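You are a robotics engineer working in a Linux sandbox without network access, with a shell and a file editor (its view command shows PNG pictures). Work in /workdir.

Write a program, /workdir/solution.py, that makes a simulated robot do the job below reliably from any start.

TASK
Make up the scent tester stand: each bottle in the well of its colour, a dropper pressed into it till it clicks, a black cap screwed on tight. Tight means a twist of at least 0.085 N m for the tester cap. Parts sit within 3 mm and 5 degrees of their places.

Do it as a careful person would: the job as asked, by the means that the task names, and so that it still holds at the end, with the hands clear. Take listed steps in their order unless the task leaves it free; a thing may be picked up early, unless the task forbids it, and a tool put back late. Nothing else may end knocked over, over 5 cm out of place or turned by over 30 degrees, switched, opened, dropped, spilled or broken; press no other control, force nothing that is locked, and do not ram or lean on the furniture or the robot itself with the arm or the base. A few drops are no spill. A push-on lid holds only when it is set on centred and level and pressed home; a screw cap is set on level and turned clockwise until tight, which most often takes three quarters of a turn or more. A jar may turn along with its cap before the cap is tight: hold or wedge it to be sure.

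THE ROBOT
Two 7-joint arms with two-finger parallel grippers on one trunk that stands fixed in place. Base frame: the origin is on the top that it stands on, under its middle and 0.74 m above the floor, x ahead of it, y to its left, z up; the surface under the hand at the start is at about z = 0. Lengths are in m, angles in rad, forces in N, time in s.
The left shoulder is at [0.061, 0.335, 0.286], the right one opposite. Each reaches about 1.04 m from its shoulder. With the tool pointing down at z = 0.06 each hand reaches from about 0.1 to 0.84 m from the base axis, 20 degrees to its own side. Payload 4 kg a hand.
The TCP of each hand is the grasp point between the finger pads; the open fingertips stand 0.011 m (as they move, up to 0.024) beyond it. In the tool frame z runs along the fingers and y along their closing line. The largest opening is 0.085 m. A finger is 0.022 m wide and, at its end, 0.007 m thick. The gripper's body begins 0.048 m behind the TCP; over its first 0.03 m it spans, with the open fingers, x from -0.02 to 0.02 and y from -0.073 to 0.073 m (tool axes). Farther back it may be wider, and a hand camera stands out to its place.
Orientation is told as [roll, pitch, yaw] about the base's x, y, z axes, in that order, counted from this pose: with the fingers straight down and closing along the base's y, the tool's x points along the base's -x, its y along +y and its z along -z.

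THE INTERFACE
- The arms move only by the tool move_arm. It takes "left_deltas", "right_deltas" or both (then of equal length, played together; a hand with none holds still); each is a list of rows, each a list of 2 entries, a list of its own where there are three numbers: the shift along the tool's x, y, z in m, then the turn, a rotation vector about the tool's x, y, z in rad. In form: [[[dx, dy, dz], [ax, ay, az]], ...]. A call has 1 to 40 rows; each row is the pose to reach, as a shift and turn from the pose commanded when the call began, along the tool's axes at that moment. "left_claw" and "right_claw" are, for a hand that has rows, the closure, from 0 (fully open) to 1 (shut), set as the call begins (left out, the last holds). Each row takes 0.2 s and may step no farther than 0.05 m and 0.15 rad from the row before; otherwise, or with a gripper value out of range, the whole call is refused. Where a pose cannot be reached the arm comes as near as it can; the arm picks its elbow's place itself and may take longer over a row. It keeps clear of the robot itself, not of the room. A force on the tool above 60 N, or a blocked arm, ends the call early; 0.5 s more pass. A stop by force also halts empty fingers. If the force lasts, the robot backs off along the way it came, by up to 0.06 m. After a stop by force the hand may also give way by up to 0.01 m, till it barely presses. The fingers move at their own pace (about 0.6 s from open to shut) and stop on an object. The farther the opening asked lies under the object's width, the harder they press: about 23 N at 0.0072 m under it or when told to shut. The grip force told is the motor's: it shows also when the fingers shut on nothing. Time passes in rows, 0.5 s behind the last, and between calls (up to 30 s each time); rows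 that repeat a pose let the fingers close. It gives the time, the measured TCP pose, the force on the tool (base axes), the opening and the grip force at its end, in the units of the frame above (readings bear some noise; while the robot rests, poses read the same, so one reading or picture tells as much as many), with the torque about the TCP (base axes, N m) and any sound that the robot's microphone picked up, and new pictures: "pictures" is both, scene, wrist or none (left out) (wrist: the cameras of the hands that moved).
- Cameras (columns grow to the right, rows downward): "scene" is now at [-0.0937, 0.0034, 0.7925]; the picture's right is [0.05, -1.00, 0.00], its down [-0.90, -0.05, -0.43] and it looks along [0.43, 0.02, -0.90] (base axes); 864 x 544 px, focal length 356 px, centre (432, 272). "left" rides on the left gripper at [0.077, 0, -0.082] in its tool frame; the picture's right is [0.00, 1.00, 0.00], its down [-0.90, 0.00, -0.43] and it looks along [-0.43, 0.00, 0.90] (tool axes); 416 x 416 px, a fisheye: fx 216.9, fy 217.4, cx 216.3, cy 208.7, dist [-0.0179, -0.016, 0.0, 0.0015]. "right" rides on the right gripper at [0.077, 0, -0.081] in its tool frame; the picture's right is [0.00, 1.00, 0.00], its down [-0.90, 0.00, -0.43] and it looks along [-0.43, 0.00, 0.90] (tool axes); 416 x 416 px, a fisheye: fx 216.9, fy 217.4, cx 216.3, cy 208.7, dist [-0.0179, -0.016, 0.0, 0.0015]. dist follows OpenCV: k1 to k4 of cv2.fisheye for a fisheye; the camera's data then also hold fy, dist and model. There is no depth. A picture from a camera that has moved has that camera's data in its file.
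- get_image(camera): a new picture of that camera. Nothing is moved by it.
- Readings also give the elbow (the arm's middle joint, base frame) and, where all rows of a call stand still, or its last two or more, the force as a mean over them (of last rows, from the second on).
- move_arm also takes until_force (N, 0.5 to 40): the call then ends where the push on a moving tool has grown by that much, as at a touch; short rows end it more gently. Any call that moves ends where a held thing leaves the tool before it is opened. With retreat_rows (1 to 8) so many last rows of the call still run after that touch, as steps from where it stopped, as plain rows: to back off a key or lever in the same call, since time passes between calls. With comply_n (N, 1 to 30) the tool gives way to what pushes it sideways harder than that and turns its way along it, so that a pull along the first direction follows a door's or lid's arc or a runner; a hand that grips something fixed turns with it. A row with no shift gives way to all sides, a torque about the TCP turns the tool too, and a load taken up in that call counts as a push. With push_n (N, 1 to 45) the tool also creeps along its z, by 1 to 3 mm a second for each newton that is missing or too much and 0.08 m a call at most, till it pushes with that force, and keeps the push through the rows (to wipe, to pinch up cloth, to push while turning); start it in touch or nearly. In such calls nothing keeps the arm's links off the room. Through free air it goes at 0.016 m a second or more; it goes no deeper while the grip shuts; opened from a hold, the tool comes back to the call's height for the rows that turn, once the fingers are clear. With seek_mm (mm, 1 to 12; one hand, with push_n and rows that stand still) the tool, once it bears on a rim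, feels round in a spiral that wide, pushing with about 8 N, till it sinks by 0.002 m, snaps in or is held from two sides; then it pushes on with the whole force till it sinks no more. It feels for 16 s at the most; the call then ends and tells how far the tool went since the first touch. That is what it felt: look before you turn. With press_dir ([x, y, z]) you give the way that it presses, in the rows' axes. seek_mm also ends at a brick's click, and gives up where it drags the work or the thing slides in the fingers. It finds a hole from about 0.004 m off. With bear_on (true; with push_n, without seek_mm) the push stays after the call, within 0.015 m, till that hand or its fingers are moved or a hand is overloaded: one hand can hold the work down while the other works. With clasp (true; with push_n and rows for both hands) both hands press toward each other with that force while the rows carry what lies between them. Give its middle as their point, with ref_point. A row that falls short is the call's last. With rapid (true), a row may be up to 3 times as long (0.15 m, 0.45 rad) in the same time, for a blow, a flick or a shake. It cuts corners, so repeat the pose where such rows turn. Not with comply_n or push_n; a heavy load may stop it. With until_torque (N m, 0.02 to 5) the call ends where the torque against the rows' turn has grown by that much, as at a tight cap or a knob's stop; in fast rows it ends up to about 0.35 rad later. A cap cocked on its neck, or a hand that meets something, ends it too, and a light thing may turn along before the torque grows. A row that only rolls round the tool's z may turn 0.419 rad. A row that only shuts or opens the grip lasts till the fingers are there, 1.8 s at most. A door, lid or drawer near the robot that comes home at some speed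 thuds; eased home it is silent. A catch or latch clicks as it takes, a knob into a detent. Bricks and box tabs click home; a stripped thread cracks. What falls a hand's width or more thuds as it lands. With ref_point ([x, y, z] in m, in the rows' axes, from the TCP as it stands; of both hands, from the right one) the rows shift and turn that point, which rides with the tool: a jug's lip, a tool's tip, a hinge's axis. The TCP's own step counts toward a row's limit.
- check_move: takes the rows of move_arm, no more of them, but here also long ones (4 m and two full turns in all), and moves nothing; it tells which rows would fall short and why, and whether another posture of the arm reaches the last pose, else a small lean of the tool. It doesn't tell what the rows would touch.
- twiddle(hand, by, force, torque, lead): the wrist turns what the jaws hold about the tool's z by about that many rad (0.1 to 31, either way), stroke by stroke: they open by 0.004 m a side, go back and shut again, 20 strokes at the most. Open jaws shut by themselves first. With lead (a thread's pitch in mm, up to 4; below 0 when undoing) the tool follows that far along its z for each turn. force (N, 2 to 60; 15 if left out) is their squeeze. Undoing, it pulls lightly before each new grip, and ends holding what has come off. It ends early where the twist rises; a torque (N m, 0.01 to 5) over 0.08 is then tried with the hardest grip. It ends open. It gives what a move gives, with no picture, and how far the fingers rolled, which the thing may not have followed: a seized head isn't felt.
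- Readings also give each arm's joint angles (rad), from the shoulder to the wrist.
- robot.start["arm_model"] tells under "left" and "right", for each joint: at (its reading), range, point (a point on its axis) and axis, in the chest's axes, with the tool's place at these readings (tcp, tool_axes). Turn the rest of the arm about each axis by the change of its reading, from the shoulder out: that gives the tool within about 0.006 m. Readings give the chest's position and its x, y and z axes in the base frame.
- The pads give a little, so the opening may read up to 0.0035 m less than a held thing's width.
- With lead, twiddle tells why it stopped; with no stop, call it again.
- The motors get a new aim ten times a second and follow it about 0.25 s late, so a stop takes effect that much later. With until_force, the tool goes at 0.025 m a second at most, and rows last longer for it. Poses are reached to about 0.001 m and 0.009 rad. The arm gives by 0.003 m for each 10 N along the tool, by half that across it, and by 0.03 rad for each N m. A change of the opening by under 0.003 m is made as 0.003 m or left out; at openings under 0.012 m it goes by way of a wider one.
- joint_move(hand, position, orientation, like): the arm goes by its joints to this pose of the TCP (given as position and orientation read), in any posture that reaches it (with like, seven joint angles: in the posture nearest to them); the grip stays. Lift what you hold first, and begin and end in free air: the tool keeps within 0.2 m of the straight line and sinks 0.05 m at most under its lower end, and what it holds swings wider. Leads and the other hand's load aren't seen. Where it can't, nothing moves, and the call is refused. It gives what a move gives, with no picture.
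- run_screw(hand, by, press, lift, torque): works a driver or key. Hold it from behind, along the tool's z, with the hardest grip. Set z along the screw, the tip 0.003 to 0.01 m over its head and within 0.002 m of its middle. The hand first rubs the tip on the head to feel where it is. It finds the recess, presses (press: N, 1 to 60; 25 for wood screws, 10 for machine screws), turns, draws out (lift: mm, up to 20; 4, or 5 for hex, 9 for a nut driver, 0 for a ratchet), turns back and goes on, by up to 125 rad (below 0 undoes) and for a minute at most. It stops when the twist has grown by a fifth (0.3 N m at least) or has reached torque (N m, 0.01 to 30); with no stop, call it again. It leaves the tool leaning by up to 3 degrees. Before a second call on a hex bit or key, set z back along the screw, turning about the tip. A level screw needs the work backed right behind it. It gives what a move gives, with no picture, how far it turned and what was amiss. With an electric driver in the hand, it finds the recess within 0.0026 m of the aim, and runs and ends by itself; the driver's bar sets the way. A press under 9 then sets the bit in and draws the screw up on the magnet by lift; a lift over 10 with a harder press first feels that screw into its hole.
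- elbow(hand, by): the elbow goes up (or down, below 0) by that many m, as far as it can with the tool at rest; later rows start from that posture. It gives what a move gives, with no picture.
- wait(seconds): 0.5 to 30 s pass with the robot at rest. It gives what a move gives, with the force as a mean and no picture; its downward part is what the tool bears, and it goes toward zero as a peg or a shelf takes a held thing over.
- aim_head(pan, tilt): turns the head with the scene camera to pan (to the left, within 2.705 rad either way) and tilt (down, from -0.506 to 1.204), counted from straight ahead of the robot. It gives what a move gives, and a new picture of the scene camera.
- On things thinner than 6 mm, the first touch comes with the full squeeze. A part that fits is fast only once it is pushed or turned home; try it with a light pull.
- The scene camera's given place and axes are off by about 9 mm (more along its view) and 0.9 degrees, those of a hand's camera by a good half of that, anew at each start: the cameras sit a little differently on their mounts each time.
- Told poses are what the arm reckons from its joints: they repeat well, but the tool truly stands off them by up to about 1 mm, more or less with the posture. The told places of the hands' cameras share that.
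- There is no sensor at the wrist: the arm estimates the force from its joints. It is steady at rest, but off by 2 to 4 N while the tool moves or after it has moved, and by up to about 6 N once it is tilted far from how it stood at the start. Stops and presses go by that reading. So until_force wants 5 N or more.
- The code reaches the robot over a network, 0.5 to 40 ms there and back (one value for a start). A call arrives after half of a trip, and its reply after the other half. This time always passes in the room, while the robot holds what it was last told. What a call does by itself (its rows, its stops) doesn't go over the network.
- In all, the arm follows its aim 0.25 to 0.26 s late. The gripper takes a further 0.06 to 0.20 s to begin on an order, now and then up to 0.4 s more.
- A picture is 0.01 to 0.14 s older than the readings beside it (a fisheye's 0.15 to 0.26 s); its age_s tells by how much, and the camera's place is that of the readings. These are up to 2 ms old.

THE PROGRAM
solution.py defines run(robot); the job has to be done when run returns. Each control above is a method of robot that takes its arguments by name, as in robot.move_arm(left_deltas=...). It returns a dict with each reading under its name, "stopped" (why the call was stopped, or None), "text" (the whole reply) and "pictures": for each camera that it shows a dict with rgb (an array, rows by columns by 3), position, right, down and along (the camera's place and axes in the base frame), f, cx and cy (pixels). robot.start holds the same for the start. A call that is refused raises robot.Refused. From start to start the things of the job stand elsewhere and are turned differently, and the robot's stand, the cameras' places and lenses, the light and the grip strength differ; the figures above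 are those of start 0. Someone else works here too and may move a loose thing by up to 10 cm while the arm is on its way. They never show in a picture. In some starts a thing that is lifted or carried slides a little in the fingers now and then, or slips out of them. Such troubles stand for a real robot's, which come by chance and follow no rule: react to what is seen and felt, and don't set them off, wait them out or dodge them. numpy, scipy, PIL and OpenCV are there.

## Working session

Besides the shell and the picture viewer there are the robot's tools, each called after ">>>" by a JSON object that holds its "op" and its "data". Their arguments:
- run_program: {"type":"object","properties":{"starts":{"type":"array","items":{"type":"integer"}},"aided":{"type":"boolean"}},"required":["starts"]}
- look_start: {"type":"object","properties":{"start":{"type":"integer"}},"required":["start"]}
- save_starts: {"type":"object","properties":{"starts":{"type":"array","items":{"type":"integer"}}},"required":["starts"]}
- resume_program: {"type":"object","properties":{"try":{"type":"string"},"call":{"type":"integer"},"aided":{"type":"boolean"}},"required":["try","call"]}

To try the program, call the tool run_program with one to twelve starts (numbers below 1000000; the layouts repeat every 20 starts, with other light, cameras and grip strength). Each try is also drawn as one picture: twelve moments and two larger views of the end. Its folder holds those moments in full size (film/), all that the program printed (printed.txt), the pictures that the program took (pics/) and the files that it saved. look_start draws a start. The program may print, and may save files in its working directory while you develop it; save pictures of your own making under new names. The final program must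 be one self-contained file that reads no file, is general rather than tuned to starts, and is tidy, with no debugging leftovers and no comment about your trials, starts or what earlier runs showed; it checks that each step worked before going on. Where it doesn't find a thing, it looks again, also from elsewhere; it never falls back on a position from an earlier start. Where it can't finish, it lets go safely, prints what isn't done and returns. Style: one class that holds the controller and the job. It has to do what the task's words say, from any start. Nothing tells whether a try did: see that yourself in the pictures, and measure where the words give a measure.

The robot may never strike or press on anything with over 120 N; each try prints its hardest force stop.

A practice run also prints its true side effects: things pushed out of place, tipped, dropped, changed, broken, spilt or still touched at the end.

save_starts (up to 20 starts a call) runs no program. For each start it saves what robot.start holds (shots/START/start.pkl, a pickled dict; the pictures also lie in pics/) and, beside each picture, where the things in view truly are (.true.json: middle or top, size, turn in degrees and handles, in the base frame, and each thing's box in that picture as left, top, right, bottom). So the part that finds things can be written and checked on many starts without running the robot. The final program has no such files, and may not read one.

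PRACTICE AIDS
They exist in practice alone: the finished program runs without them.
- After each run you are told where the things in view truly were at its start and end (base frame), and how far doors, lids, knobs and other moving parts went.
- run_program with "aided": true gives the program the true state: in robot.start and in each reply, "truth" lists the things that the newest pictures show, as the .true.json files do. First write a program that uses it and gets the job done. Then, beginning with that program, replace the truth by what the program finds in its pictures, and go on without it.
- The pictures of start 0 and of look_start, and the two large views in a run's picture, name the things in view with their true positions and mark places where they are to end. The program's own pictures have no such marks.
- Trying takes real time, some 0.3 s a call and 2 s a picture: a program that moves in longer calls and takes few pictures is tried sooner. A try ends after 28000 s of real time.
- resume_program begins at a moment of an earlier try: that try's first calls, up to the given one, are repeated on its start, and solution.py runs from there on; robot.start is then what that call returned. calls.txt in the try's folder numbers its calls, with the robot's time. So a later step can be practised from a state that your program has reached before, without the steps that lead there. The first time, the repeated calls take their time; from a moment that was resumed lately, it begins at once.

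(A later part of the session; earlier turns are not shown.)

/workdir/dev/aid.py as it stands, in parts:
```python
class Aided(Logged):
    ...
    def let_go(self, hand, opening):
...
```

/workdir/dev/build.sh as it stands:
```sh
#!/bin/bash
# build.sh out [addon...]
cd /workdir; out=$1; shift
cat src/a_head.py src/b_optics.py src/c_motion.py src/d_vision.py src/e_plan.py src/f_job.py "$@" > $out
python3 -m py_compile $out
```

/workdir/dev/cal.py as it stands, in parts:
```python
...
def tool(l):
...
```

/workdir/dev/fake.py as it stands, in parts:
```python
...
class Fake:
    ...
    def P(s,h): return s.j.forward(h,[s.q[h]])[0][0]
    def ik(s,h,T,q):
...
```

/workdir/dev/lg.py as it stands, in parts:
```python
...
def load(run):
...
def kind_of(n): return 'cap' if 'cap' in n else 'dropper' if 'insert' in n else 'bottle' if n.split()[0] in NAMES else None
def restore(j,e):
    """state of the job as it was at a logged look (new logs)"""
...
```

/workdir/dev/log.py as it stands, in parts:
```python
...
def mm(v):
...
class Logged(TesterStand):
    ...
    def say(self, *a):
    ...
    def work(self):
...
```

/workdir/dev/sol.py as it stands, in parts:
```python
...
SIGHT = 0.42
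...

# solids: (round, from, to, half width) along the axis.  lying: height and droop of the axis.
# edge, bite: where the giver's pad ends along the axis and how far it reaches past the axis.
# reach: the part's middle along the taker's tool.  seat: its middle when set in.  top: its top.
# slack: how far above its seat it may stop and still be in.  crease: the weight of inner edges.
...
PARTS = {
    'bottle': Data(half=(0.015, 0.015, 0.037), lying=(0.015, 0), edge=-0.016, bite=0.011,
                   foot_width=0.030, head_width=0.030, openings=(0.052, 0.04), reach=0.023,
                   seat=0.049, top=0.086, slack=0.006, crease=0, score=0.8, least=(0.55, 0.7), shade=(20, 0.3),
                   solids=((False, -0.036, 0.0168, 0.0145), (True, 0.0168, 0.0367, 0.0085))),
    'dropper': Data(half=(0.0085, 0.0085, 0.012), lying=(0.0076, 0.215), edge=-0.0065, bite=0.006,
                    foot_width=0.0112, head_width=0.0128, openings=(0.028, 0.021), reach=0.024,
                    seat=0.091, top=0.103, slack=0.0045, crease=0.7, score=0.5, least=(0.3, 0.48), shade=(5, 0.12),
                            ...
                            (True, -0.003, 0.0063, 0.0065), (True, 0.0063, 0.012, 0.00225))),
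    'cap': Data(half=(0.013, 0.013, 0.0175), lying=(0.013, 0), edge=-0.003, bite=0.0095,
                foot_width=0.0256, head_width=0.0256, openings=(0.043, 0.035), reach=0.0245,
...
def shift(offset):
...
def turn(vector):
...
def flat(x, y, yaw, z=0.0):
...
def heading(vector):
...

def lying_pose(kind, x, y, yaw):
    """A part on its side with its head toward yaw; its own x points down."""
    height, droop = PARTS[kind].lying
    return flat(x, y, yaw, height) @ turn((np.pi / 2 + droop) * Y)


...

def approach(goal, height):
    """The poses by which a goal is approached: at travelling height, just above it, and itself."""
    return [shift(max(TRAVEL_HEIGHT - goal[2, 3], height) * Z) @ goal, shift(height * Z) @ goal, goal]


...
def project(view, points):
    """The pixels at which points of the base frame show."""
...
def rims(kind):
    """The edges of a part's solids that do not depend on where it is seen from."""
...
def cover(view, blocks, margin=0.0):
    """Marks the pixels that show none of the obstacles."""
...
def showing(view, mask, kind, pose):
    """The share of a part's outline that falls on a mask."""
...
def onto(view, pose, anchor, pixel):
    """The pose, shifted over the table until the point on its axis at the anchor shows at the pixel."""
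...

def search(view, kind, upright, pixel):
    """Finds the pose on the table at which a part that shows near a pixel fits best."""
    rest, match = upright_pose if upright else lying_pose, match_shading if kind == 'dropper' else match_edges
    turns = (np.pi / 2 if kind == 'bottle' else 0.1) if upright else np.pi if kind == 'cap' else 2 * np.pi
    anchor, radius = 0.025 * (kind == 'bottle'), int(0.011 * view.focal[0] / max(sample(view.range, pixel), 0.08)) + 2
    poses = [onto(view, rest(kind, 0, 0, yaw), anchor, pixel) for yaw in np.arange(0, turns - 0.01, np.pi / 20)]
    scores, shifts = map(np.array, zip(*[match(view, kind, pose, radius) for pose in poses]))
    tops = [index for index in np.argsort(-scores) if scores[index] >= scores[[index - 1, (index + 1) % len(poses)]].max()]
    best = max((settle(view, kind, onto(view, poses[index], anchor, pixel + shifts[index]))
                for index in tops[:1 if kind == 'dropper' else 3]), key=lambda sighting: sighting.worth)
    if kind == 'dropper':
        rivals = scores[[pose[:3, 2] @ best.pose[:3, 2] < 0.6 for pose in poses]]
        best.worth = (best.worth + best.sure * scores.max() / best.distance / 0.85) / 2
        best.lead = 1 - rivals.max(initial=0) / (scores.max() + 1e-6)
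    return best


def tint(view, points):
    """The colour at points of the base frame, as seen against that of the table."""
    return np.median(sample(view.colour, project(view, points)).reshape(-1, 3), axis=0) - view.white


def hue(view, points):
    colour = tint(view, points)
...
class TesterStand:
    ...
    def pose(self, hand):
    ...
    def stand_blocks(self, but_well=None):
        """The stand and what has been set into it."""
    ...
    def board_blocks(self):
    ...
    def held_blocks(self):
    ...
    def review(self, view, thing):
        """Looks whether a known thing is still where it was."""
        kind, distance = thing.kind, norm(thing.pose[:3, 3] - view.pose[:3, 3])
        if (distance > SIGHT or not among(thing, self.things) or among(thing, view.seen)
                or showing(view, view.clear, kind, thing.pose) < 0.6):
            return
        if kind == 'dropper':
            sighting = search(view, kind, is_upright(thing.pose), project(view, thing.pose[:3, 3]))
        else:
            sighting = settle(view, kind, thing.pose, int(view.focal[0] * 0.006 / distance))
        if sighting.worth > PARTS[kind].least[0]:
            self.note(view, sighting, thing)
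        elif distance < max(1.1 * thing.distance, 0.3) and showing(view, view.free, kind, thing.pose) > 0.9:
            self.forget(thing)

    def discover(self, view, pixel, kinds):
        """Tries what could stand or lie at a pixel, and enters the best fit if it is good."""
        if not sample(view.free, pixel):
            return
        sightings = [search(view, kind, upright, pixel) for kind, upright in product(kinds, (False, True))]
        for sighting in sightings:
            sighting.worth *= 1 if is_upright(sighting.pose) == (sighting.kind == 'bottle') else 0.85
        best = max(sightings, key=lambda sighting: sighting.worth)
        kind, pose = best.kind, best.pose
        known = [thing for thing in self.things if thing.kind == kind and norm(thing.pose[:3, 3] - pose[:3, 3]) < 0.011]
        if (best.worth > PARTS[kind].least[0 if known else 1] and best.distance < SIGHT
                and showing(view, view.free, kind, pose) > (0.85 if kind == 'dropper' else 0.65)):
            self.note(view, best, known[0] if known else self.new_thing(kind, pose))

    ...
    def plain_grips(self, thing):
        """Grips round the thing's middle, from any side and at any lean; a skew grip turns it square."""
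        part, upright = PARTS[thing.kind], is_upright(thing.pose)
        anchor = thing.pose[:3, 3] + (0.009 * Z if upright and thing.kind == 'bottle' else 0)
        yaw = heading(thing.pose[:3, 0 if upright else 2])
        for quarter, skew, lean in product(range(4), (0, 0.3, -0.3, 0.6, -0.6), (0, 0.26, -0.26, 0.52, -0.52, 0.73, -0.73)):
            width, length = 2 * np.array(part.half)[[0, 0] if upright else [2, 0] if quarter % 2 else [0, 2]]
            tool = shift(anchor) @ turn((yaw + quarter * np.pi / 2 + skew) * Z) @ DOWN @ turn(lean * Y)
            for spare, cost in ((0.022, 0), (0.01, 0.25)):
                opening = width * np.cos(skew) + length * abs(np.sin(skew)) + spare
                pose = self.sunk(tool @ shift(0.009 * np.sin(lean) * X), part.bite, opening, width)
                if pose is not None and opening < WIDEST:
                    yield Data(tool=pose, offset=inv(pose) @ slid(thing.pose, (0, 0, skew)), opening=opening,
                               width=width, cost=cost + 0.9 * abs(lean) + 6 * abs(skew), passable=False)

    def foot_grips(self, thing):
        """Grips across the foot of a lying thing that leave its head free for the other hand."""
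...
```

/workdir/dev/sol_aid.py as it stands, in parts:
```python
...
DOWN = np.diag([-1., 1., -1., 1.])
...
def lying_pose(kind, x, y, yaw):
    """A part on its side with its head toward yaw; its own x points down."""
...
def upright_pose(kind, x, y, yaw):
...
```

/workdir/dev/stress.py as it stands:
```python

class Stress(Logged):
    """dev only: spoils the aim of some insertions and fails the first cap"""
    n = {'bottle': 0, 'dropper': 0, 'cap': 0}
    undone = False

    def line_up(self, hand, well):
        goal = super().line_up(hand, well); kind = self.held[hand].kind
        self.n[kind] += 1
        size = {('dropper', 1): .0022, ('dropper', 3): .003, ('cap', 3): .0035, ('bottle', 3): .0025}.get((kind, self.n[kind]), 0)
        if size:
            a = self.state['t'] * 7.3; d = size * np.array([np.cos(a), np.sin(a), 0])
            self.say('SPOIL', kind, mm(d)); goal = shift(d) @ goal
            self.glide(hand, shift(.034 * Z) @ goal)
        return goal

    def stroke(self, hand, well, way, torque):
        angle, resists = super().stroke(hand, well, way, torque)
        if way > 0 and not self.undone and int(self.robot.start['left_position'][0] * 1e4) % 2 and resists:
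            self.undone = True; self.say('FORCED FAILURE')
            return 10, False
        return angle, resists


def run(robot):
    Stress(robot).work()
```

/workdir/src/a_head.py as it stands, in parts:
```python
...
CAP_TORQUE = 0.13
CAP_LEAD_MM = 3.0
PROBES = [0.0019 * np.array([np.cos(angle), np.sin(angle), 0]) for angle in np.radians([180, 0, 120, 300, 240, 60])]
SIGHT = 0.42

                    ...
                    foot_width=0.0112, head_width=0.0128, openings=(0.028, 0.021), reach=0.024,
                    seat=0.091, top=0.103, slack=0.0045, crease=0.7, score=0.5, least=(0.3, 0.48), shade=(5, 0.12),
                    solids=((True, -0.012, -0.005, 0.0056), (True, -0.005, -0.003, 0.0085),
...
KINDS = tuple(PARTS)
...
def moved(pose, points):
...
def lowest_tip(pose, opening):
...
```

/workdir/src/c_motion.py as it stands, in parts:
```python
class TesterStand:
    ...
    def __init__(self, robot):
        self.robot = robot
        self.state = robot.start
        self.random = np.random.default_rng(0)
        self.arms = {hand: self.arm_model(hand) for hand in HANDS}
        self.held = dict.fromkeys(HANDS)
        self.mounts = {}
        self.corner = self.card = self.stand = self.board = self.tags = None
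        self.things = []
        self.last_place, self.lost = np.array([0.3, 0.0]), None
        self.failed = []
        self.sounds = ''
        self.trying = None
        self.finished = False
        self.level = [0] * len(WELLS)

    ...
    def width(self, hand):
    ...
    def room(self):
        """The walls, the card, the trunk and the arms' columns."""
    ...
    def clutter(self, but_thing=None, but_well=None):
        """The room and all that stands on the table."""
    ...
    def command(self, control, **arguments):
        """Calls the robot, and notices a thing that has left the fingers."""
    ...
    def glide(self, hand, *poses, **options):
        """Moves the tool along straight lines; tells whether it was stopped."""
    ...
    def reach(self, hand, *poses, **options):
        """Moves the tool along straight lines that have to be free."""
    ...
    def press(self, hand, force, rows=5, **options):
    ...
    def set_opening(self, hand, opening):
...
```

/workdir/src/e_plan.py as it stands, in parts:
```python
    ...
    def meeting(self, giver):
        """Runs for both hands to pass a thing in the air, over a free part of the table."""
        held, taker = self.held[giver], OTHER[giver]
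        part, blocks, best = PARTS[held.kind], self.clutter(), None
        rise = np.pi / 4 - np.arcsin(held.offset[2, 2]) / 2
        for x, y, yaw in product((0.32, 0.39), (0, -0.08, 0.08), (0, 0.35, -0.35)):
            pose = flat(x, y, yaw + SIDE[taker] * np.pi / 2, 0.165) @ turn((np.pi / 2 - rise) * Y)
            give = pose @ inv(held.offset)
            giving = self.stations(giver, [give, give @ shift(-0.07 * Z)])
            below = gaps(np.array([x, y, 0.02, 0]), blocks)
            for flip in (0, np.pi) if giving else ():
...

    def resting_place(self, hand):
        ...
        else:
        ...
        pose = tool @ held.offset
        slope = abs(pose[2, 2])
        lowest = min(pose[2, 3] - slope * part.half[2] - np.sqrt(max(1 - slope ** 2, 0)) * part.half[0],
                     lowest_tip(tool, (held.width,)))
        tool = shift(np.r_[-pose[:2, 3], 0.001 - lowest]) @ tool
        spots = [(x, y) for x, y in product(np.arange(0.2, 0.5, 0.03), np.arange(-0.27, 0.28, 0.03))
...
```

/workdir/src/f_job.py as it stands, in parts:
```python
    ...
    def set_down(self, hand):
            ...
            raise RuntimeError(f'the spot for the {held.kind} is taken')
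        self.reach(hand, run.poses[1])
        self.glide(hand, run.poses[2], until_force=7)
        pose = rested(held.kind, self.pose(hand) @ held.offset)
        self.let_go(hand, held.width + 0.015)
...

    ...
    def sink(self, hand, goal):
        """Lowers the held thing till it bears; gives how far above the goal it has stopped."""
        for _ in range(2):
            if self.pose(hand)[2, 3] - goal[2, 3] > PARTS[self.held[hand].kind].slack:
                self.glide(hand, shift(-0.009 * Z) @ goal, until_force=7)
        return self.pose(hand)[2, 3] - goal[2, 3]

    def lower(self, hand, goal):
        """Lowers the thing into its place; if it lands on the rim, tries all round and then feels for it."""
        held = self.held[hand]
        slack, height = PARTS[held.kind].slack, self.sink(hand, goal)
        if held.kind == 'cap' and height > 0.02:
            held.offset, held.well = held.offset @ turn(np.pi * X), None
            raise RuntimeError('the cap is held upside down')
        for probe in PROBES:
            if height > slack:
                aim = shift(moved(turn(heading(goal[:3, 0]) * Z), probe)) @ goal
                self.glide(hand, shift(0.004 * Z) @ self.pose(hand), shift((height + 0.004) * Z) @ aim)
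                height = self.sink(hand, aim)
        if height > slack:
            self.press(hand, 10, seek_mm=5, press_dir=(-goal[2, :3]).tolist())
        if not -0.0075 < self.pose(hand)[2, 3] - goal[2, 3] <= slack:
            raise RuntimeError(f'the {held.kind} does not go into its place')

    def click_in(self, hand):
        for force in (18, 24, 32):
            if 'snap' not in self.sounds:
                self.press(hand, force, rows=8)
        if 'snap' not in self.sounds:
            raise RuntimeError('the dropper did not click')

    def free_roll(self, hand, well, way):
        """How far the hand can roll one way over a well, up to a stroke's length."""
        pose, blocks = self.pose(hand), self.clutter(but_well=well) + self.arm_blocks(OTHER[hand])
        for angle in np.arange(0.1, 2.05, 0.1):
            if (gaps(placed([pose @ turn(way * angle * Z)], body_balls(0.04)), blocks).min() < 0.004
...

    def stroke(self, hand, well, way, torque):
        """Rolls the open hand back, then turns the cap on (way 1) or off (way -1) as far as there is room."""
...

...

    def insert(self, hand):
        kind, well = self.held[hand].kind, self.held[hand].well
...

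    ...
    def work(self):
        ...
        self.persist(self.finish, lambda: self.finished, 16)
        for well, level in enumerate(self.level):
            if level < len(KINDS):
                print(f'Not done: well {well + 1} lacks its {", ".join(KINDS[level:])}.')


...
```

```bash
cd /workdir; rm -rf src_bak3; cp -r src src_bak3; python3 - <<'EOF'
import re
def sub(path, old, new):
    s=open(path).read(); assert s.count(old)==1,(path,old,s.count(old)); open(path,'w').write(s.replace(old,new))
a='src/a_head.py'
sub(a,"# solids: (round, from, to, half width) along the axis.  lying: height and droop of the axis.\n",
      "# solids: (round, from, to, half width) along the axis.\n# rests: (height, tilt) of the ways in which it can stand or lie, the usual one first.\n")
sub(a,"lying=(0.015, 0), edge=-0.016, bite=0.011,","rests=((0.037, 0), (0.015, np.pi / 2)), edge=-0.016, bite=0.011,")
sub(a,"lying=(0.0076, 0.215), edge=-0.0065, bite=0.006,\n                    foot_width","rests=((0.0076, 1.786), (0.01, 1.135), (0.012, 0)),\n                    edge=-0.0065, bite=0.006, foot_width")
sub(a,"lying=(0.013, 0), edge=-0.003, bite=0.0095,","rests=((0.013, np.pi / 2), (0.0175, 0)), edge=-0.003, bite=0.0095,")
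s=open(a).read()
i=s.index("def lying_pose"); k=s.index("def approach")
s=s[:i]+'''def rest_pose(rest, x, y, yaw):
    """A part at rest on the table; unless it is upright, its head points toward yaw and its own x down."""
    height, tilt = rest
    return flat(x, y, yaw, height) @ turn(tilt * Y)


def is_upright(pose):
    return abs(pose[2, 2]) > 0.7


def rest_yaw(pose):
    return heading(pose[:3, 0 if is_upright(pose) else 2])


def rested(kind, pose):
    """How a part comes to rest that is let go at this pose just above the table."""
    rest = min(PARTS[kind].rests, key=lambda rest: abs(np.cos(rest[1]) - pose[2, 2]))
    return rest_pose(rest, *pose[:2, 3], rest_yaw(pose))


'''+s[k:]
open(a,'w').write(s)
b='src/b_optics.py'
sub(b,'''def search(view, kind, upright, pixel):
    """Finds the pose on the table at which a part that shows near a pixel fits best."""
    rest, match = upright_pose if upright else lying_pose, match_shading if kind == 'dropper' else match_edges
''','''def search(view, kind, rest, pixel):
    """Finds the pose on the table at which a part that shows near a pixel fits best, resting this way."""
    upright, match = rest[1] == 0, match_shading if kind == 'dropper' else match_edges
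''')
sub(b,"onto(view, rest(kind, 0, 0, yaw), anchor, pixel)","onto(view, rest_pose(rest, 0, 0, yaw), anchor, pixel)")
sub(b,'''        best.lead = 1 - rivals.max(initial=0) / (scores.max() + 1e-6)
    return best
''','''        best.lead = 1 - rivals.max(initial=0) / (scores.max() + 1e-6)
    best.worth *= 1 if rest == PARTS[kind].rests[0] else 0.85
    return best


def recognise(view, kinds, pixel):
    """The best fit near a pixel of any of these kinds of part, however it rests."""
    return max((search(view, kind, rest, pixel) for kind in kinds for rest in PARTS[kind].rests),
               key=lambda sighting: sighting.worth)
''')
d='src/d_vision.py'
sub(d,"search(view, kind, is_upright(thing.pose), project(view, thing.pose[:3, 3]))","recognise(view, [kind], project(view, thing.pose[:3, 3]))")
sub(d,'''        sightings = [search(view, kind, upright, pixel) for kind, upright in product(kinds, (False, True))]
        for sighting in sightings:
            sighting.worth *= 1 if is_upright(sighting.pose) == (sighting.kind == 'bottle') else 0.85
        best = max(sightings, key=lambda sighting: sighting.worth)
''','''        best = recognise(view, kinds, pixel)
''')
e='src/e_plan.py'
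sub(e,"        yaw = heading(thing.pose[:3, 0 if upright else 2])\n","        yaw = rest_yaw(thing.pose)\n")
EOF
cd dev; ./build.sh dev/sol.py; cat > t_rest.py <<'EOF'
from lg import *
import time
rows=[]
for run in sys.argv[2:]:
    j,L=load(run)
    for i,e in enumerate(L):
        if e['tags'] is None or e['level']!=[min(1,x) for x in e['level']] and min(e['level'])>=2: continue
        if min(e['level'])<1 and i%3: continue
        ts=[t for t in e['truth'] if kind_of(t['name'])=='dropper' and t['centre'][2]<0.013]
        if not ts: continue
        v=restore(j,e)
        v.free=(v.table * (v.range < SIGHT + 0.04) * cv2.erode(v.clear, np.ones((9, 9)), borderValue=0)* cover(v, j.stand_blocks() + j.board_blocks() + j.held_blocks(), 0.002))
        for t in ts:
            c=np.array(t['centre']); d=norm(c-v.pose[:3,3]); px=project(v,c)
            if d>SIGHT or showing(v,v.free,'dropper',shift(c))<0.9: continue
            t0=time.time()
            S=[search(v,'dropper',r,px) for r in PARTS['dropper'].rests]
            rows.append((run,i,t['tilt'],d,[s.worth for s in S],[norm(s.pose[:3,3]-c) for s in S],time.time()-t0))
pickle.dump(rows,open(sys.argv[1],'wb'))
EOF
export OMP_NUM_THREADS=1; time (python3 t_rest.py /tmp/r1.pkl 014_start{1,0,10,11,12,13} & python3 t_rest.py /tmp/r2.pkl 014_start{14,15,16,17,18,19}; wait)
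cat > t_rest2.py <<'EOF'
import pickle,numpy as np
R=pickle.load(open('/tmp/r1.pkl','rb'))+pickle.load(open('/tmp/r2.pkl','rb'))
print(len(R),np.mean([r[6] for r in R]))
for tilt in (102,65):
  for a,b in ((0,.15),(.15,.22),(.22,.3),(.3,.36),(.36,.42)):
    W=np.array([r[4] for r in R if abs(r[2]-tilt)<4 and a<=r[3]<b])
    if len(W): 
        ratio=W[:,1]/.85/W[:,0]
        print(tilt,a,b,len(W),np.bincount(W.argmax(1),minlength=3),'ratio up/down pct',np.percentile(ratio,[0,10,50,90,100]).round(2),'worth',np.median(W,0).round(2))
for r in R:
    if r[2]==65: print(r[1],round(r[3],2),np.round(r[4],2),np.round(np.array(r[5])*1000,1))
EOF
python3 t_rest2.py
```

```text
587 0.3718191285758855
102 0 0.15 62 [62  0  0] ratio up/down pct [0.26 0.34 0.5  0.67 0.92] worth [1.68 0.68 0.46]
102 0.15 0.22 44 [42  2  0] ratio up/down pct [0.36 0.42 0.56 0.82 1.34] worth [1.53 0.73 0.44]
102 0.22 0.3 247 [242   5   0] ratio up/down pct [0.4  0.5  0.67 0.95 1.36] worth [1.24 0.68 0.38]
102 0.3 0.36 102 [91  9  2] ratio up/down pct [0.43 0.53 0.78 1.18 1.82] worth [0.82 0.6  0.44]
102 0.36 0.42 106 [95 10  1] ratio up/down pct [0.28 0.57 0.83 1.17 1.83] worth [0.82 0.58 0.4 ]
65 0 0.15 5 [0 5 0] ratio up/down pct [1.75 1.77 1.89 3.07 3.21] worth [1.15 1.8  0.73]
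65 0.22 0.3 21 [ 0 21  0] ratio up/down pct [1.26 1.37 1.72 2.2  2.34] worth [0.92 1.36 0.58]
82 0.26 [1.06 1.34 0.64] [3.3 1.  3.7]
83 0.24 [0.83 1.43 0.59] [8.6 0.8 3.2]
84 0.25 [0.86 1.2  0.49] [2.5 1.  4.6]
85 0.24 [0.81 1.41 0.64] [8.3 1.  3.5]
86 0.25 [0.77 1.22 0.45] [2.5 1.2 4.8]
87 0.24 [0.79 1.48 0.53] [8.1 0.8 3.3]
88 0.25 [1.05 1.25 0.46] [2.5 0.9 4.9]
89 0.14 [0.74 1.8  0.61] [3.1 0.5 4. ]
90 0.24 [0.79 1.31 0.44] [9.1 0.9 3.5]
91 0.14 [1.16 1.73 0.76] [9.6 0.2 2.2]
92 0.25 [1.04 1.12 0.62] [2.5 0.5 4.4]
93 0.24 [0.79 1.48 0.58] [8.5 0.6 3.1]
94 0.14 [1.18 1.8  0.73] [9.5 0.3 2.1]
95 0.27 [0.6  1.19 0.32] [4.7 0.4 3.4]
96 0.25 [0.95 1.26 0.5 ] [2.8 0.8 4.6]
97 0.14 [0.7  1.9  0.57] [6.5 0.6 3.9]
98 0.24 [0.87 1.38 0.62] [8.4 1.2 3.5]
99 0.25 [1.07 1.41 0.63] [2.6 0.6 4.8]
100 0.24 [0.93 1.36 0.56] [4.2 1.  2.6]
101 0.25 [1.07 1.35 0.48] [2.4 0.5 4.5]
102 0.24 [0.92 1.29 0.64] [8.2 1.1 2.5]
103 0.25 [1.24 1.45 0.61] [2.6 0.6 4.7]
104 0.24 [1.02 1.5  0.68] [8.5 0.9 2.7]
105 0.25 [1.24 1.4  0.67] [2.6 0.6 4.4]
106 0.23 [0.89 1.44 0.49] [8.9 1.1 3.9]
107 0.14 [1.15 1.84 0.79] [9.6 0.1 2.3]
real	3m10.457s
user	5m13.119s
sys	0m1.241s
```

```bash
cd /workdir; python3 - <<'EOF'
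def sub(path, old, new):
    s=open(path).read(); assert s.count(old)==1,(path,old,s.count(old)); open(path,'w').write(s.replace(old,new))
a='src/a_head.py'
sub(a,"PROBES = [0.0019 * np.array([np.cos(angle), np.sin(angle), 0]) for angle in np.radians([180, 0, 120, 300, 240, 60])]\n",
      "CAP_TURN = (5.5, 16)\nPROBES = [0.00085 * np.sqrt(step) * np.array([np.cos(2.4 * step), np.sin(2.4 * step), 0]) for step in range(2, 17)]\n")
sub(a,"slack=0.0045","slack=0.0043")
e='src/e_plan.py'
sub(e,'''        slope = abs(pose[2, 2])
        lowest = min(pose[2, 3] - slope * part.half[2] - np.sqrt(max(1 - slope ** 2, 0)) * part.half[0],
                     lowest_tip(tool, (held.width,)))
''','''        lowest = min(moved(pose, rims(held.kind)[:, :3])[:, 2].min(), lowest_tip(tool, (held.width,)))
''')
sub(e,"        part, blocks, best = PARTS[held.kind], self.clutter(), None\n        axis =","        blocks, best = self.clutter(), None\n        axis =")
f='src/f_job.py'
sub(f,'''        self.reach(hand, run.poses[1])
        self.glide(hand, run.poses[2], until_force=7)
''','''        for _ in range(2):
            self.glide(hand, run.poses[2], until_force=8)
''')
s=open(f).read()
i=s.index("    def lower("); k=s.index("    def free_roll")
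s=s[:i]+'''    def lower(self, hand, goal):
        """Lowers the thing into its place; if it lands on the rim, hops round in a spiral till it goes in."""
        held = self.held[hand]
        slack, height = PARTS[held.kind].slack, self.sink(hand, goal)
        if held.kind == 'cap' and height > 0.02:
            held.offset, held.well = held.offset @ turn(np.pi * X), None
            raise RuntimeError('the cap is held upside down')
        for probe in PROBES:
            if height > slack:
                aim = shift(moved(turn(heading(goal[:3, 0]) * Z), probe)) @ goal
                self.glide(hand, shift(0.004 * Z) @ self.pose(hand), shift((height + 0.004) * Z) @ aim)
                height = self.sink(hand, aim)
        if not -0.0075 < height <= slack:
            raise RuntimeError(f'the {held.kind} does not go into its place')

    def click_in(self, hand):
        """Presses the dropper till it snaps in; in between, a loosened grip lets it right itself."""
        held = self.held[hand]
        for force in (18, 24, 32):
            self.press(hand, force, rows=8)
            if 'snap' in self.sounds:
                return
            self.set_opening(hand, held.width + 0.004)
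            self.set_opening(hand, 0)
        held.well = None
        raise RuntimeError('the dropper did not click')

'''+s[k:]
i=s.index("    def stroke("); k=s.index("    def insert(")
s=s[:i]+'''    def stroke(self, hand, well, way):
        """Rolls the open hand back, then turns the cap on (way 1) or back (way -1) as far as there is room."""
        self.glide(hand, self.pose(hand) @ turn(-way * self.free_roll(hand, well, -way) * Z))
        options = {'torque': CAP_TORQUE, 'lead': CAP_LEAD_MM} if way > 0 else {'torque': 4 * CAP_TORQUE}
        reply = self.command('twiddle', hand=hand, by=way * max(self.free_roll(hand, well, way), 0.5), force=20, **options)
        if self.width(hand) < PARTS['cap'].head_width / 2:
            self.lost = self.pose(hand)[:2, 3]
            raise RuntimeError('the cap has fallen off its bottle')
        return max(abs(reply['fingers rolled']), 0.4), 'torque asked' in reply['text']

    def run_down(self, hand, well):
        """Starts the gripped cap on its thread and turns it till it withstands two strokes; gives the angle."""
        self.press(hand, 5, rows=3)
        turned, tight = self.free_roll(hand, well, 1), 0
        self.glide(hand, self.pose(hand) @ turn(turned * Z), push_n=5)
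        self.let_go(hand, PARTS['cap'].head_width + 0.01)
        while turned < CAP_TURN[1] and tight < 2:
            angle, resists = self.stroke(hand, well, 1)
            turned, tight = turned + angle, (tight + 1) * resists
        return turned

    def screw_cap(self, hand, well):
        """Screws the cap on; one that binds too early or never is turned back and started anew."""
        least, most = CAP_TURN
        turned = self.run_down(hand, well)
        if least < turned < most:
            return
        while turned > -1:
            turned -= self.stroke(hand, well, -1)[0]
        self.set_opening(hand, 0)
        if not least < self.run_down(hand, well) < most:
            self.faults.append(f'the cap in well {well + 1} is not properly tight')

'''+s[k:]
open(f,'w').write(s)
sub(f,'''        for well, level in enumerate(self.level):
            if level < len(KINDS):
                print(f'Not done: well {well + 1} lacks its {", ".join(KINDS[level:])}.')
''','''        self.faults += [f'well {well + 1} lacks its {", ".join(KINDS[level:])}'
                        for well, level in enumerate(self.level) if level < len(KINDS)]
        for fault in self.faults:
            print(f'Not done: {fault}.')
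''')
sub('src/c_motion.py',"        self.failed = []\n","        self.failed, self.faults = [], []\n")
EOF
cat dev/aid.py; sed -n 1,200p dev/fake.py
```

```text
class Aided(Logged):
    """dev only: truth in place of sight (for the offline mock)"""
    def true(self, view, word):
        return [t for t in (view.truth or []) if word in t['name']]

    def shade(self, view): return view
    def view(self, camera, picture):
        return super().view(camera, picture) if camera == 'scene' else Data(camera=camera, pose=shift(picture['position']))

    def locate(self, fixture, views):
        t = self.true(views[0], 'stand' if fixture is STAND else 'board')[0]
        return flat(*t['centre'][:2], np.radians(t['yaw']))

    def calibrate(self, hand, views): assert views
    def take_stock(self, views):
        self.tags = np.eye(5, 3); self.board = self.locate(BOARD, views); self.map_table(views[0])
    def follow(self, fixture, pose, view): return pose
    def check_held(self, hand, views): return self.pose(hand) @ self.held[hand].offset
    def shows_seated(self, *a): return True

    def let_go(self, hand, opening):
        held = self.held[hand]
        if held is not None:
            self.dropped = self.pose(hand) @ held.offset
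        super().let_go(hand, opening)

    def map_table(self, view):
        self.things = [t for t in self.things if hasattr(t, 'name')]
        for t in view.truth or []:
            name, c = t['name'], np.array(t['centre'])
            kind = kind_of(name)
            if kind is None or c[2] > 0.043:
                continue
            well = NAMES.index(name.split()[0]) if kind == 'bottle' else None
            old = [o for o in self.things if o.name == name]
            yaw = np.radians(t['yaw']) + np.pi * (kind == 'cap')
            pose = upright_pose(kind, *c[:2], yaw) if c[2] > PARTS[kind].lying[0] + 0.003 else lying_pose(kind, *c[:2], yaw)
            if old:
                old[0].pose = pose
            else:
                self.things.append(Data(kind=kind, well=well, pose=pose, name=name, clues=np.zeros(3)))
        return list(self.things)


def run(robot):
    Aided(robot).work()
import sys,pickle,time,os; sys.path.insert(0,'/workdir/dev')
import importlib
S=importlib.import_module(os.environ.get('MOD','sol_aid')); globals().update(vars(S))
from lay import things
BOARD={0:(.38,-.065),1:(.41,-.29),2:(.4,-.18),3:(.41,-.18),4:(.4,-.17),5:(.38,-.09),6:(.4,-.27),7:(.34,-.08),8:(.38,-.11),9:(.38,-.15),10:(.3,-.17),11:(.38,-.17),12:(.39,-.15),13:(.39,-.16),14:(.39,-.05),15:(.38,-.17),16:(.37,-.15),17:(.39,-.17),18:(.39,-.26),19:(.29,-.16)}
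class Fake:
    class Refused(Exception): pass
    def __init__(s,k,T=None):
        os.chdir('/workdir')
        s.start=pickle.load(open(f'shots/{k}/start.pkl','rb')); s.j=TesterStand(Data(start=s.start)); s.t=0
        s.q={h:s.j.posture(h) for h in HANDS}; s.w={h:.085 for h in HANDS}; s.hold={h:None for h in HANDS}; s.obj=[]; s.turned=0
        s.fixed=[dict(name='dropper board',centre=[*BOARD[k],.007],yaw=0,tilt=0)]
        for t in T or things(k):
            n=t['name'];c=t['centre'];a=np.radians(t['yaw'])
            if 'stand' in n: s.fixed.append(t); s.stand=flat(*c[:2],a)
            elif 'cap' in n: s.obj.append(Data(name=n,kind='cap',pose=lying_pose('cap',*c[:2],a+np.pi)))
            elif 'insert' in n: s.obj.append(Data(name=n,kind='dropper',pose=lying_pose('dropper',*c[:2],a)))
            else: s.obj.append(Data(name=n,kind='bottle',pose=upright_pose('bottle',*c[:2],a)))
        os.makedirs(f'/tmp/f{os.getpid()}',exist_ok=True); os.chdir(f'/tmp/f{os.getpid()}')
    def P(s,h): return s.j.forward(h,[s.q[h]])[0][0]
    def ik(s,h,T,q):
        q=np.array(q,float)
        for _ in range(30):
            Ps=s.j.forward(h,np.vstack([q,q+1e-4*np.eye(7)]))[0]
            e=np.concatenate(between(Ps[0],T))
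            if norm(e)<1e-5: break
            D=inv(Ps[0])@Ps[1:]; J=np.c_[D[:,:3,3],D[:,2,1],D[:,0,2],D[:,1,0]].T/1e-4
            q+=np.clip(J.T@np.linalg.solve(J@J.T+1e-5*np.eye(6),e),-.3,.3)
        return q
    def reply(s,**k):
        o=dict(t=round(s.t,1),stopped=None,text='')
        for h in HANDS:
            T=s.P(h)
            if s.hold[h]: s.hold[h][0].pose=T@s.hold[h][1]
            o.update({h+'_position':T[:3,3].tolist(),h+'_orientation':Rotation.from_matrix((T@DOWN)[:3,:3]).as_euler('xyz').tolist(),h+'_joint angles':s.q[h].tolist(),h+'_grip_width':s.w[h],h+'_contact_force':0})
        o.update(k); return o
    def aim_head(s,**k): return s.reply(pictures=s.start['pictures'])
    def wait(s,seconds): s.t+=seconds; return s.reply()
    def get_image(s,camera):
        p=dict(s.start['pictures'][camera]); T=s.P(camera); p['position']=moved(T,[.077,0,-.082]); p['rgb']=p['rgb'][:8,:8]
        tr=[dict(name=o.name,centre=o.pose[:3,3].round(4).tolist(),tilt=0,yaw=np.degrees(heading(o.pose[:3,0 if is_upright(o.pose) else 2]))+180*(o.kind=='cap')) for o in s.obj]
        return dict(pictures={camera:p},truth=tr+s.fixed)
    def joint_move(s,hand,position,orientation,like):
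        T=shift(position); T[:3,:3]=Rotation.from_euler('xyz',orientation).as_matrix(); q=s.ik(hand,T@DOWN,like)
        s.t+=.5+2.95*np.abs(q-s.q[hand]).max(); s.q[hand]=q; return s.reply()
    def check_move(s,**k): return dict(text='every row is in reach')
    def twiddle(s,hand,by,**k):
        s.t+=8; s.turned+=by; s.q[hand]=s.ik(hand,s.P(hand)@turn(by*Z)@shift(.001*Z),s.q[hand])
        return s.reply(text='torque asked' if s.turned>7 else '',**{'fingers rolled':by})
    def move_arm(s,**k):
        h='left' if 'left_deltas' in k else 'right'; rows=k[h+'_deltas']; assert len(rows)<=40
        T0=s.P(h); extra={}; s.t+=.5+.2*len(rows)+2*('until_force' in k)
        for a,b in rows: s.q[h]=s.ik(h,T0@shift(a)@turn(b),s.q[h])
        if s.hold[h] and 'until_force' in k:
            o=s.hold[h][0]; c=(s.P(h)@s.hold[h][1])[:3,3]; l=moved(inv(s.stand),c)
            if abs(l[0])<.15 and abs(l[1])<.04 and c[2]<PARTS[o.kind].seat: s.q[h]=s.ik(h,shift((PARTS[o.kind].seat-c[2])*Z)@s.P(h),s.q[h]); extra['stopped']='force'; s.turned=0
        if k.get('push_n',0)>14: extra['heard']='snap'
        c=k.get(h+'_claw')
        if c is not None:
            s.t+=.6; s.reply(); s.w[h]=.085*(1-c)
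            if c<1: s.hold[h]=None
            else:
                T=s.P(h); o=min(s.obj,key=lambda o:norm(o.pose[:3,3]-moved(T,.018*Z))); off=inv(T)@o.pose; p=PARTS[o.kind]
                if norm(off[:3,3]-.018*Z)<.035:
                    s.hold[h]=(o,off); s.w[h]=2*p.half[2] if abs(off[1,2])>.7 else p.head_width if off[2,2]<-.9 else p.foot_width if abs(off[0,3])>.012 else 2*p.half[0]
        return s.reply(**extra)
def go(k,T=None,tag=None):
    t=time.time(); r=Fake(k,T); j=Aided(r); j.work()
    tr=open('trace.txt').read(); open(f'/tmp/trace{tag or k}.txt','w').write(tr)
    print('start',tag or k,'cpu %.0f'%(time.time()-t),'relays',tr.count('let_go<set_down'),'parks',tr.count('swing<park'))
if __name__=='__main__' or True:
    for k in sys.argv[1:]: go(int(k))
```

```bash
cd /workdir; python3 - <<'EOF'
import re
s=open('dev/aid.py').read()
s=s.replace("upright_pose(kind, *c[:2], yaw) if c[2] > PARTS[kind].lying[0] + 0.003 else lying_pose(kind, *c[:2], yaw)","rest_pose(min(PARTS[kind].rests, key=lambda r: abs(r[0] - c[2])), *c[:2], yaw)")
open('dev/aid.py','w').write(s)
s=open('dev/fake.py').read()
s=s.replace("lying_pose('cap',","rest_pose(PARTS['cap'].rests[0],").replace("lying_pose('dropper',","rest_pose(PARTS['dropper'].rests[int(os.environ.get('REST',0))],").replace("upright_pose('bottle',","rest_pose(PARTS['bottle'].rests[0],")
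s=s.replace("s.q[hand]=s.ik(hand,s.P(hand)@turn(by*Z)@shift(.001*Z),s.q[hand])","s.q[hand]=s.ik(hand,s.P(hand)@turn(by*Z)@shift(.001*Z),s.q[hand]); s.w[hand]=.038")
open('dev/fake.py','w').write(s)
open('dev/stress.py','w').write('''

class Stress(Logged):
    """dev only: drops things, spoils aims and fakes failures to exercise the recoveries"""
    n = {'bottle': 0, 'dropper': 0, 'cap': 0}
    picks = {'bottle': 0, 'dropper': 0, 'cap': 0}
    runs = clicks = 0
    short = False

    def coin(self):
        return int(self.robot.start['left_position'][0] * 1e4) % 2

    def line_up(self, hand, well):
        goal = super().line_up(hand, well); kind = self.held[hand].kind
        self.n[kind] += 1
        size = {('dropper', 3): .0025, ('cap', 3): .0033}.get((kind, self.n[kind]), 0)
        if size:
            a = self.state['t'] * 7.3; d = size * np.array([np.cos(a), np.sin(a), 0])
            self.say('SPOIL', kind, mm(d)); goal = shift(d) @ goal
            self.glide(hand, shift(.034 * Z) @ goal)
        return goal

    def pick(self, plan):
        super().pick(plan)
        hand, kind = plan.run.hand, plan.thing.kind
        self.picks[kind] += 1
        if (kind, self.picks[kind]) in (('bottle', 3), ('dropper', 2), ('dropper', 5), ('cap', 3)):
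            self.glide(hand, shift(-(0.04 + 0.06 * (self.state['t'] * 3.7 % 1)) * Z) @ self.pose(hand))
            held = self.held[hand]
            self.say('DROP', kind, mm(self.pose(hand)[:3, 3]))
            self.let_go(hand, held.width + 0.008)
            self.held[hand] = held
            self.set_opening(hand, 0)

    def click_in(self, hand):
        self.clicks += 1
        if self.clicks == 2:
            self.say('FORCED REGRIP')
            self.set_opening(hand, self.held[hand].width + 0.004)
            self.set_opening(hand, 0)
        super().click_in(hand)

    def stroke(self, hand, well, way):
        angle, resists = super().stroke(hand, well, way)
        return angle, resists or self.short

    def run_down(self, hand, well):
        self.runs += 1
        self.short = self.runs == 1 and self.coin()
        turned = super().run_down(hand, well)
        self.say('RUN DOWN', round(turned, 1), self.short)
        self.short = False
        if self.runs == 1:
            self.fake = True
            least, most = CAP_TURN
            self.say('FORCED FAILURE')
            while turned > 5:
                turned -= self.stroke(hand, well, -1)[0]
        return turned


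def run(robot):
    Stress(robot).work()
''')
EOF
dev/build.sh dev/sol_aid.py dev/log.py dev/aid.py; cd dev; export OMP_NUM_THREADS=1; (python3 fake.py 7 & REST=1 python3 fake.py 3; wait); grep "PLAN dropper\|SETBACK" /tmp/trace3.txt | head -20
```

```text
Setback at 338 s: the grip on the dropper is 24.0 mm wide
Not done: well 1 lacks its dropper, cap.
Not done: well 2 lacks its dropper, cap.
Not done: well 3 lacks its dropper, cap.
Not done: well 4 lacks its dropper, cap.
Not done: well 5 lacks its dropper, cap.
END t 1377.4 level [1, 1, 1, 1, 1] pics 257
start 7 cpu 119 relays 0 parks 6
Not done: well 1 lacks its dropper, cap.
Not done: well 2 lacks its dropper, cap.
Not done: well 3 lacks its dropper, cap.
Not done: well 4 lacks its dropper, cap.
Not done: well 5 lacks its dropper, cap.
END t 1438.2 level [1, 1, 1, 1, 1] pics 264
start 3 cpu 123 relays 0 parks 6
  209.1 PLAN dropper [0.337, -0.39, 0.01] right well None cost 5.57 lean 15 open 0.039 pass False off [0.0023, 0.0, 0.0187]
  212.3 PLAN dropper [0.337, -0.39, 0.01] right well None cost 5.51 lean 15 open 0.039 pass False off [0.0023, 0.0, 0.0187]
  214.3 PLAN dropper [0.337, -0.39, 0.01] right well None cost 5.54 lean 15 open 0.039 pass False off [0.0023, 0.0, 0.0187]
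  233.7 PLAN dropper [0.41, -0.06, 0.01] right well None cost 5.30 lean 0 open 0.039 pass False off [0.0, 0.0, 0.0187]
  239.5 PLAN dropper [0.41, -0.06, 0.01] right well None cost 5.28 lean 0 open 0.039 pass False off [0.0, 0.0, 0.0187]
  241.5 PLAN dropper [0.41, -0.06, 0.01] right well None cost 5.30 lean 0 open 0.039 pass False off [0.0, 0.0, 0.0187]
  260.5 PLAN dropper [0.32, 0.27, 0.01] right well None cost 5.34 lean 0 open 0.039 pass False off [-0.0, 0.0, 0.0187]
  265.0 PLAN dropper [0.32, 0.27, 0.01] right well None cost 5.28 lean 0 open 0.039 pass False off [-0.0, 0.0, 0.0187]
  267.0 PLAN dropper [0.32, 0.27, 0.01] right well None cost 5.30 lean 0 open 0.039 pass False off [-0.0, 0.0, 0.0187]
  286.3 PLAN dropper [0.35, 0.27, 0.012] right well None cost 5.38 lean 0 open 0.039 pass False off [0.0, 0.0, 0.0187]
  290.8 PLAN dropper [0.35, 0.27, 0.012] right well None cost 5.32 lean 0 open 0.039 pass False off [0.0, 0.0, 0.0187]
  292.6 PLAN dropper [0.35, 0.27, 0.012] right well None cost 5.34 lean 0 open 0.039 pass False off [0.0, 0.0, 0.0187]
  314.7 PLAN dropper [0.35, 0.27, 0.012] right well None cost 5.40 lean 0 open 0.039 pass False off [0.0, 0.0, 0.0187]
  319.9 PLAN dropper [0.35, 0.27, 0.012] right well None cost 5.32 lean 0 open 0.039 pass False off [0.0, 0.0, 0.0187]
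  321.7 PLAN dropper [0.35, 0.27, 0.012] right well None cost 5.34 lean 0 open 0.039 pass False off [0.0, 0.0, 0.0187]
  342.0 PLAN dropper [0.351, 0.269, 0.012] right well None cost 5.40 lean 0 open 0.039 pass False off [-0.0, -0.0, 0.0187]
  347.2 PLAN dropper [0.351, 0.269, 0.012] right well None cost 5.32 lean 0 open 0.039 pass False off [-0.0, -0.0, 0.0187]
  349.0 PLAN dropper [0.351, 0.269, 0.012] right well None cost 5.34 lean 0 open 0.039 pass False off [-0.0, -0.0, 0.0187]
  369.3 PLAN dropper [0.351, 0.269, 0.012] right well None cost 5.40 lean 0 open 0.039 pass False off [0.0, 0.0, 0.0187]
  374.5 PLAN dropper [0.351, 0.269, 0.012] right well None cost 5.32 lean 0 open 0.039 pass False off [0.0, 0.0, 0.0187]
```

```bash
cd /workdir/dev; grep "PLAN dropper\|SETBACK\|SEATED" /tmp/trace7.txt | head -12; grep -c . /tmp/trace7.txt; sed -n 1,40p lay.py
```

```text
   91.1 SEATED bottle 2
  126.1 SEATED bottle 4
  154.6 SEATED bottle 3
  186.4 SEATED bottle 0
  212.5 SEATED bottle 1
  213.8 PLAN dropper [0.265, -0.115, 0.008] right well None cost 9.74 lean 15 open 0.05 pass False off [0.0023, 0.0, 0.0207]
  218.4 PLAN dropper [0.265, -0.115, 0.008] right well None cost 9.68 lean 15 open 0.05 pass False off [0.0023, 0.0, 0.0207]
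  220.4 PLAN dropper [0.265, -0.115, 0.008] right well None cost 9.71 lean 15 open 0.05 pass False off [0.0023, 0.0, 0.0207]
  238.3 PLAN dropper [0.32, -0.24, 0.01] left well None cost 5.39 lean 0 open 0.039 pass False off [0.0, 0.0, 0.0187]
  247.1 PLAN dropper [0.32, -0.24, 0.01] left well None cost 5.28 lean 0 open 0.039 pass False off [0.0, 0.0, 0.0187]
  249.1 PLAN dropper [0.32, -0.24, 0.01] left well None cost 5.30 lean 0 open 0.039 pass False off [0.0, 0.0, 0.0187]
  268.3 PLAN dropper [0.38, -0.24, 0.01] left well None cost 5.31 lean 0 open 0.039 pass False off [0.0, -0.0, 0.0187]
1082
import json,glob,numpy as np,cv2,pickle
def things(s):
    out=[]
    for f in ('scene','left','right'):
        for t in json.load(open(f'shots/{s}/pics/000_{f}.true.json'))['things']:
            if not any(t['name']==u['name'] and np.allclose(t['centre'],u['centre'],atol=.002) for u in out): out.append(t)
    return out
if __name__=='__main__':
    ims=[]
    for s in range(20):
        im=np.full((215,400,3),255,np.uint8); k=300
        P=lambda p:(int(round(205-p[1]*k)),int(round(205-p[0]*k)))
        for c,r in(((0,0),.05),((.06,.33),.046),((.06,-.33),.046)): cv2.circle(im,P(c),int(r*k),(128,128,128),-1)
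        T=things(s); cnt={}
        for t in T:
            c=np.array(t['centre'][:2]);a=np.radians(t['yaw']);u=np.array([np.cos(a),np.sin(a)]);v=np.array([-u[1],u[0]]);n=t['name']
            cnt[n]=cnt.get(n,0)+1
            if 'cap' in n: sx,sy,col=.035,.026,(0,0,0)
            elif 'insert' in n: sx,sy,col=.024,.015,(255,0,255)
            elif 'stand' in n or 'board' in n: sx,sy,col=t['size'][0],t['size'][1],(40,100,160)
            else: sx,sy,col=.03,.03,(0,160,0)
            cv2.fillConvexPoly(im,np.array([P(c+u*i*sx/2+v*j*sy/2) for i,j in((1,1),(1,-1),(-1,-1),(-1,1))]),col)
        cv2.putText(im,str(s),(3,15),0,.5,(0,0,255)); cv2.rectangle(im,(0,0),(399,214),(0,0,0)); ims.append(im)
        print(s,len(T),{k:v for k,v in cnt.items() if 'tester' not in k or 'cap' in k})
    cv2.imwrite('pics/lay.png',np.vstack([np.hstack(ims[i:i+4]) for i in range(0,20,4)]))
```

```bash
cd /workdir/dev; sed -n 48,64p ../src/a_head.py; cat > t_g.py <<'EOF'
from lg import *
j,L=load('014_start1'); v=restore(j,L[83])
for r in PARTS['dropper'].rests:
    th=Data(kind='dropper',pose=rest_pose(r,.4,0,0.3))
    print(r,len(list(j.plain_grips(th))),[(round(g.cost,2),round(np.degrees(np.arccos(-g.tool[2,2])))) for g in j.foot_grips(th)][:8] if r[1] else '')
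EOF
./build.sh dev/sol.py; python3 t_g.py; sed -n '/SEATED bottle 1/,+12p' /tmp/trace7.txt | cut -c1-200
```

```text
# slack: how far above its seat it may stop and still be in.  crease: the weight of inner edges.
# score: the edge agreement of a clear sighting.  least: the share of it that a known and a new
# thing need.  shade: this percentile of its pixels is at least so much darker than the table.
PARTS = {
    'bottle': Data(half=(0.015, 0.015, 0.037), rests=((0.037, 0), (0.015, np.pi / 2)), edge=-0.016, bite=0.011,
                   foot_width=0.030, head_width=0.030, openings=(0.052, 0.04), reach=0.023,
                   seat=0.049, top=0.086, slack=0.006, crease=0, score=0.8, least=(0.55, 0.7), shade=(20, 0.3),
                   solids=((False, -0.036, 0.0168, 0.0145), (True, 0.0168, 0.0367, 0.0085))),
    'dropper': Data(half=(0.0085, 0.0085, 0.012), rests=((0.0076, 1.786), (0.01, 1.135), (0.012, 0)),
                    edge=-0.0065, bite=0.006, foot_width=0.0112, head_width=0.0128, openings=(0.028, 0.021), reach=0.024,
                    seat=0.091, top=0.103, slack=0.0043, crease=0.7, score=0.5, least=(0.3, 0.48), shade=(5, 0.12),
                    solids=((True, -0.012, -0.005, 0.0056), (True, -0.005, -0.003, 0.0085),
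                            (True, -0.003, 0.0063, 0.0065), (True, 0.0063, 0.012, 0.00225))),
    'cap': Data(half=(0.013, 0.013, 0.0175), rests=((0.013, np.pi / 2), (0.0175, 0)), edge=-0.003, bite=0.0095,
                foot_width=0.0256, head_width=0.0256, openings=(0.043, 0.035), reach=0.0245,
                seat=0.095, top=0.113, slack=0.005, crease=0.3, score=1.35, least=(0.33, 0.58), shade=(40, 0.6),
                solids=((True, -0.0171, 0.0171, 0.0128),)),
(0.0076, 1.786) 280 [(0.0, 12), (0.25, 12), (0.32, 17), (0.57, 17), (0.32, 17), (0.57, 17), (0.2, 0), (0.45, 0)]
(0.01, 1.135) 280 []
(0.012, 0) 280 
  212.5 SEATED bottle 1
  213.8    glide<rise<recover r dt 1.3 [0.1798, 0.2031, 0.18] w 0.04 F 0 q [1.3, 0.42, 0.03, 1.93, -0.44, 0.31, 0.62]   ['']
  213.8 PLAN dropper [0.265, -0.115, 0.008] right well None cost 9.74 lean 15 open 0.05 pass False off [0.0023, 0.0, 0.0207]
  216.6    swing<travel<attempt r dt 2.8 [0.2654, -0.1119, 0.18] w 0.04 F 0 q [0.94, 0.31, 0.0, 1.98, 0.14, 1.08, 0.43] dq 0.00  ['']
  217.9    set_opening<close_in<advance r dt 1.3 [0.2654, -0.1119, 0.18] w 0.04958212481494538 F 0 q [0.94, 0.31, 0.0, 1.98, 0.14, 1.08, 0.43]   ['']
  218.4 LOOK 39 right close_in
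  218.4 PLAN dropper [0.265, -0.115, 0.008] right well None cost 9.68 lean 15 open 0.05 pass False off [0.0023, 0.0, 0.0207]
  219.9    glide<reach<go_on r dt 1.5 [0.2654, -0.1119, 0.0612] w 0.04958212481494538 F 0 q [0.96, 0.56, 0.02, 2.11, 0.18, 0.7, 0.36]   ['']
  220.4 LOOK 40 right close_in
  220.4 PLAN dropper [0.265, -0.115, 0.008] right well None cost 9.71 lean 15 open 0.05 pass False off [0.0023, 0.0, 0.0207]
  221.1    glide<reach<go_on r dt 0.7 [0.2654, -0.1119, 0.0612] w 0.04958212481494538 F 0 q [0.96, 0.56, 0.02, 2.11, 0.18, 0.7, 0.36]   ['']
  221.1 PICK dropper dropper insert well None err [0.0, 0.0, 0.0] clues [0.0, 0.0, 0.0] yaw -131 -131.0
  223.8    glide<feel_to<pick r dt 2.7 [0.2654, -0.1119, 0.0282] w 0.04958212481494538 F 0 q [0.96, 0.65, 0.03, 2.13, 0.19, 0.6, 0.34]  {'until_force': 10.0} ['']
```

```bash
cd /workdir/dev; python3 - <<'EOF'
s=open('fake.py').read()
s=s.replace("            if c<1: s.hold[h]=None\n","            if c<1:\n                if s.hold[h] and s.hold[h][0].pose[2,3]<.043: o=s.hold[h][0]; o.pose=rested(o.kind,o.pose)\n                s.hold[h]=None\n")
open('fake.py','w').write(s)
EOF
export OMP_NUM_THREADS=1; (python3 fake.py 7 & REST=1 python3 fake.py 3; wait); grep "SETBACK" /tmp/trace3.txt /tmp/trace7.txt | head
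```

```text
END t 1176.5 level [3, 3, 3, 3, 3] pics 142
start 7 cpu 42 relays 0 parks 25
Not done: well 1 lacks its dropper, cap.
Not done: well 3 lacks its dropper, cap.
Not done: well 4 lacks its dropper, cap.
Not done: well 5 lacks its dropper, cap.
END t 1353.7 level [1, 3, 1, 1, 1] pics 278
start 3 cpu 117 relays 0 parks 11
```

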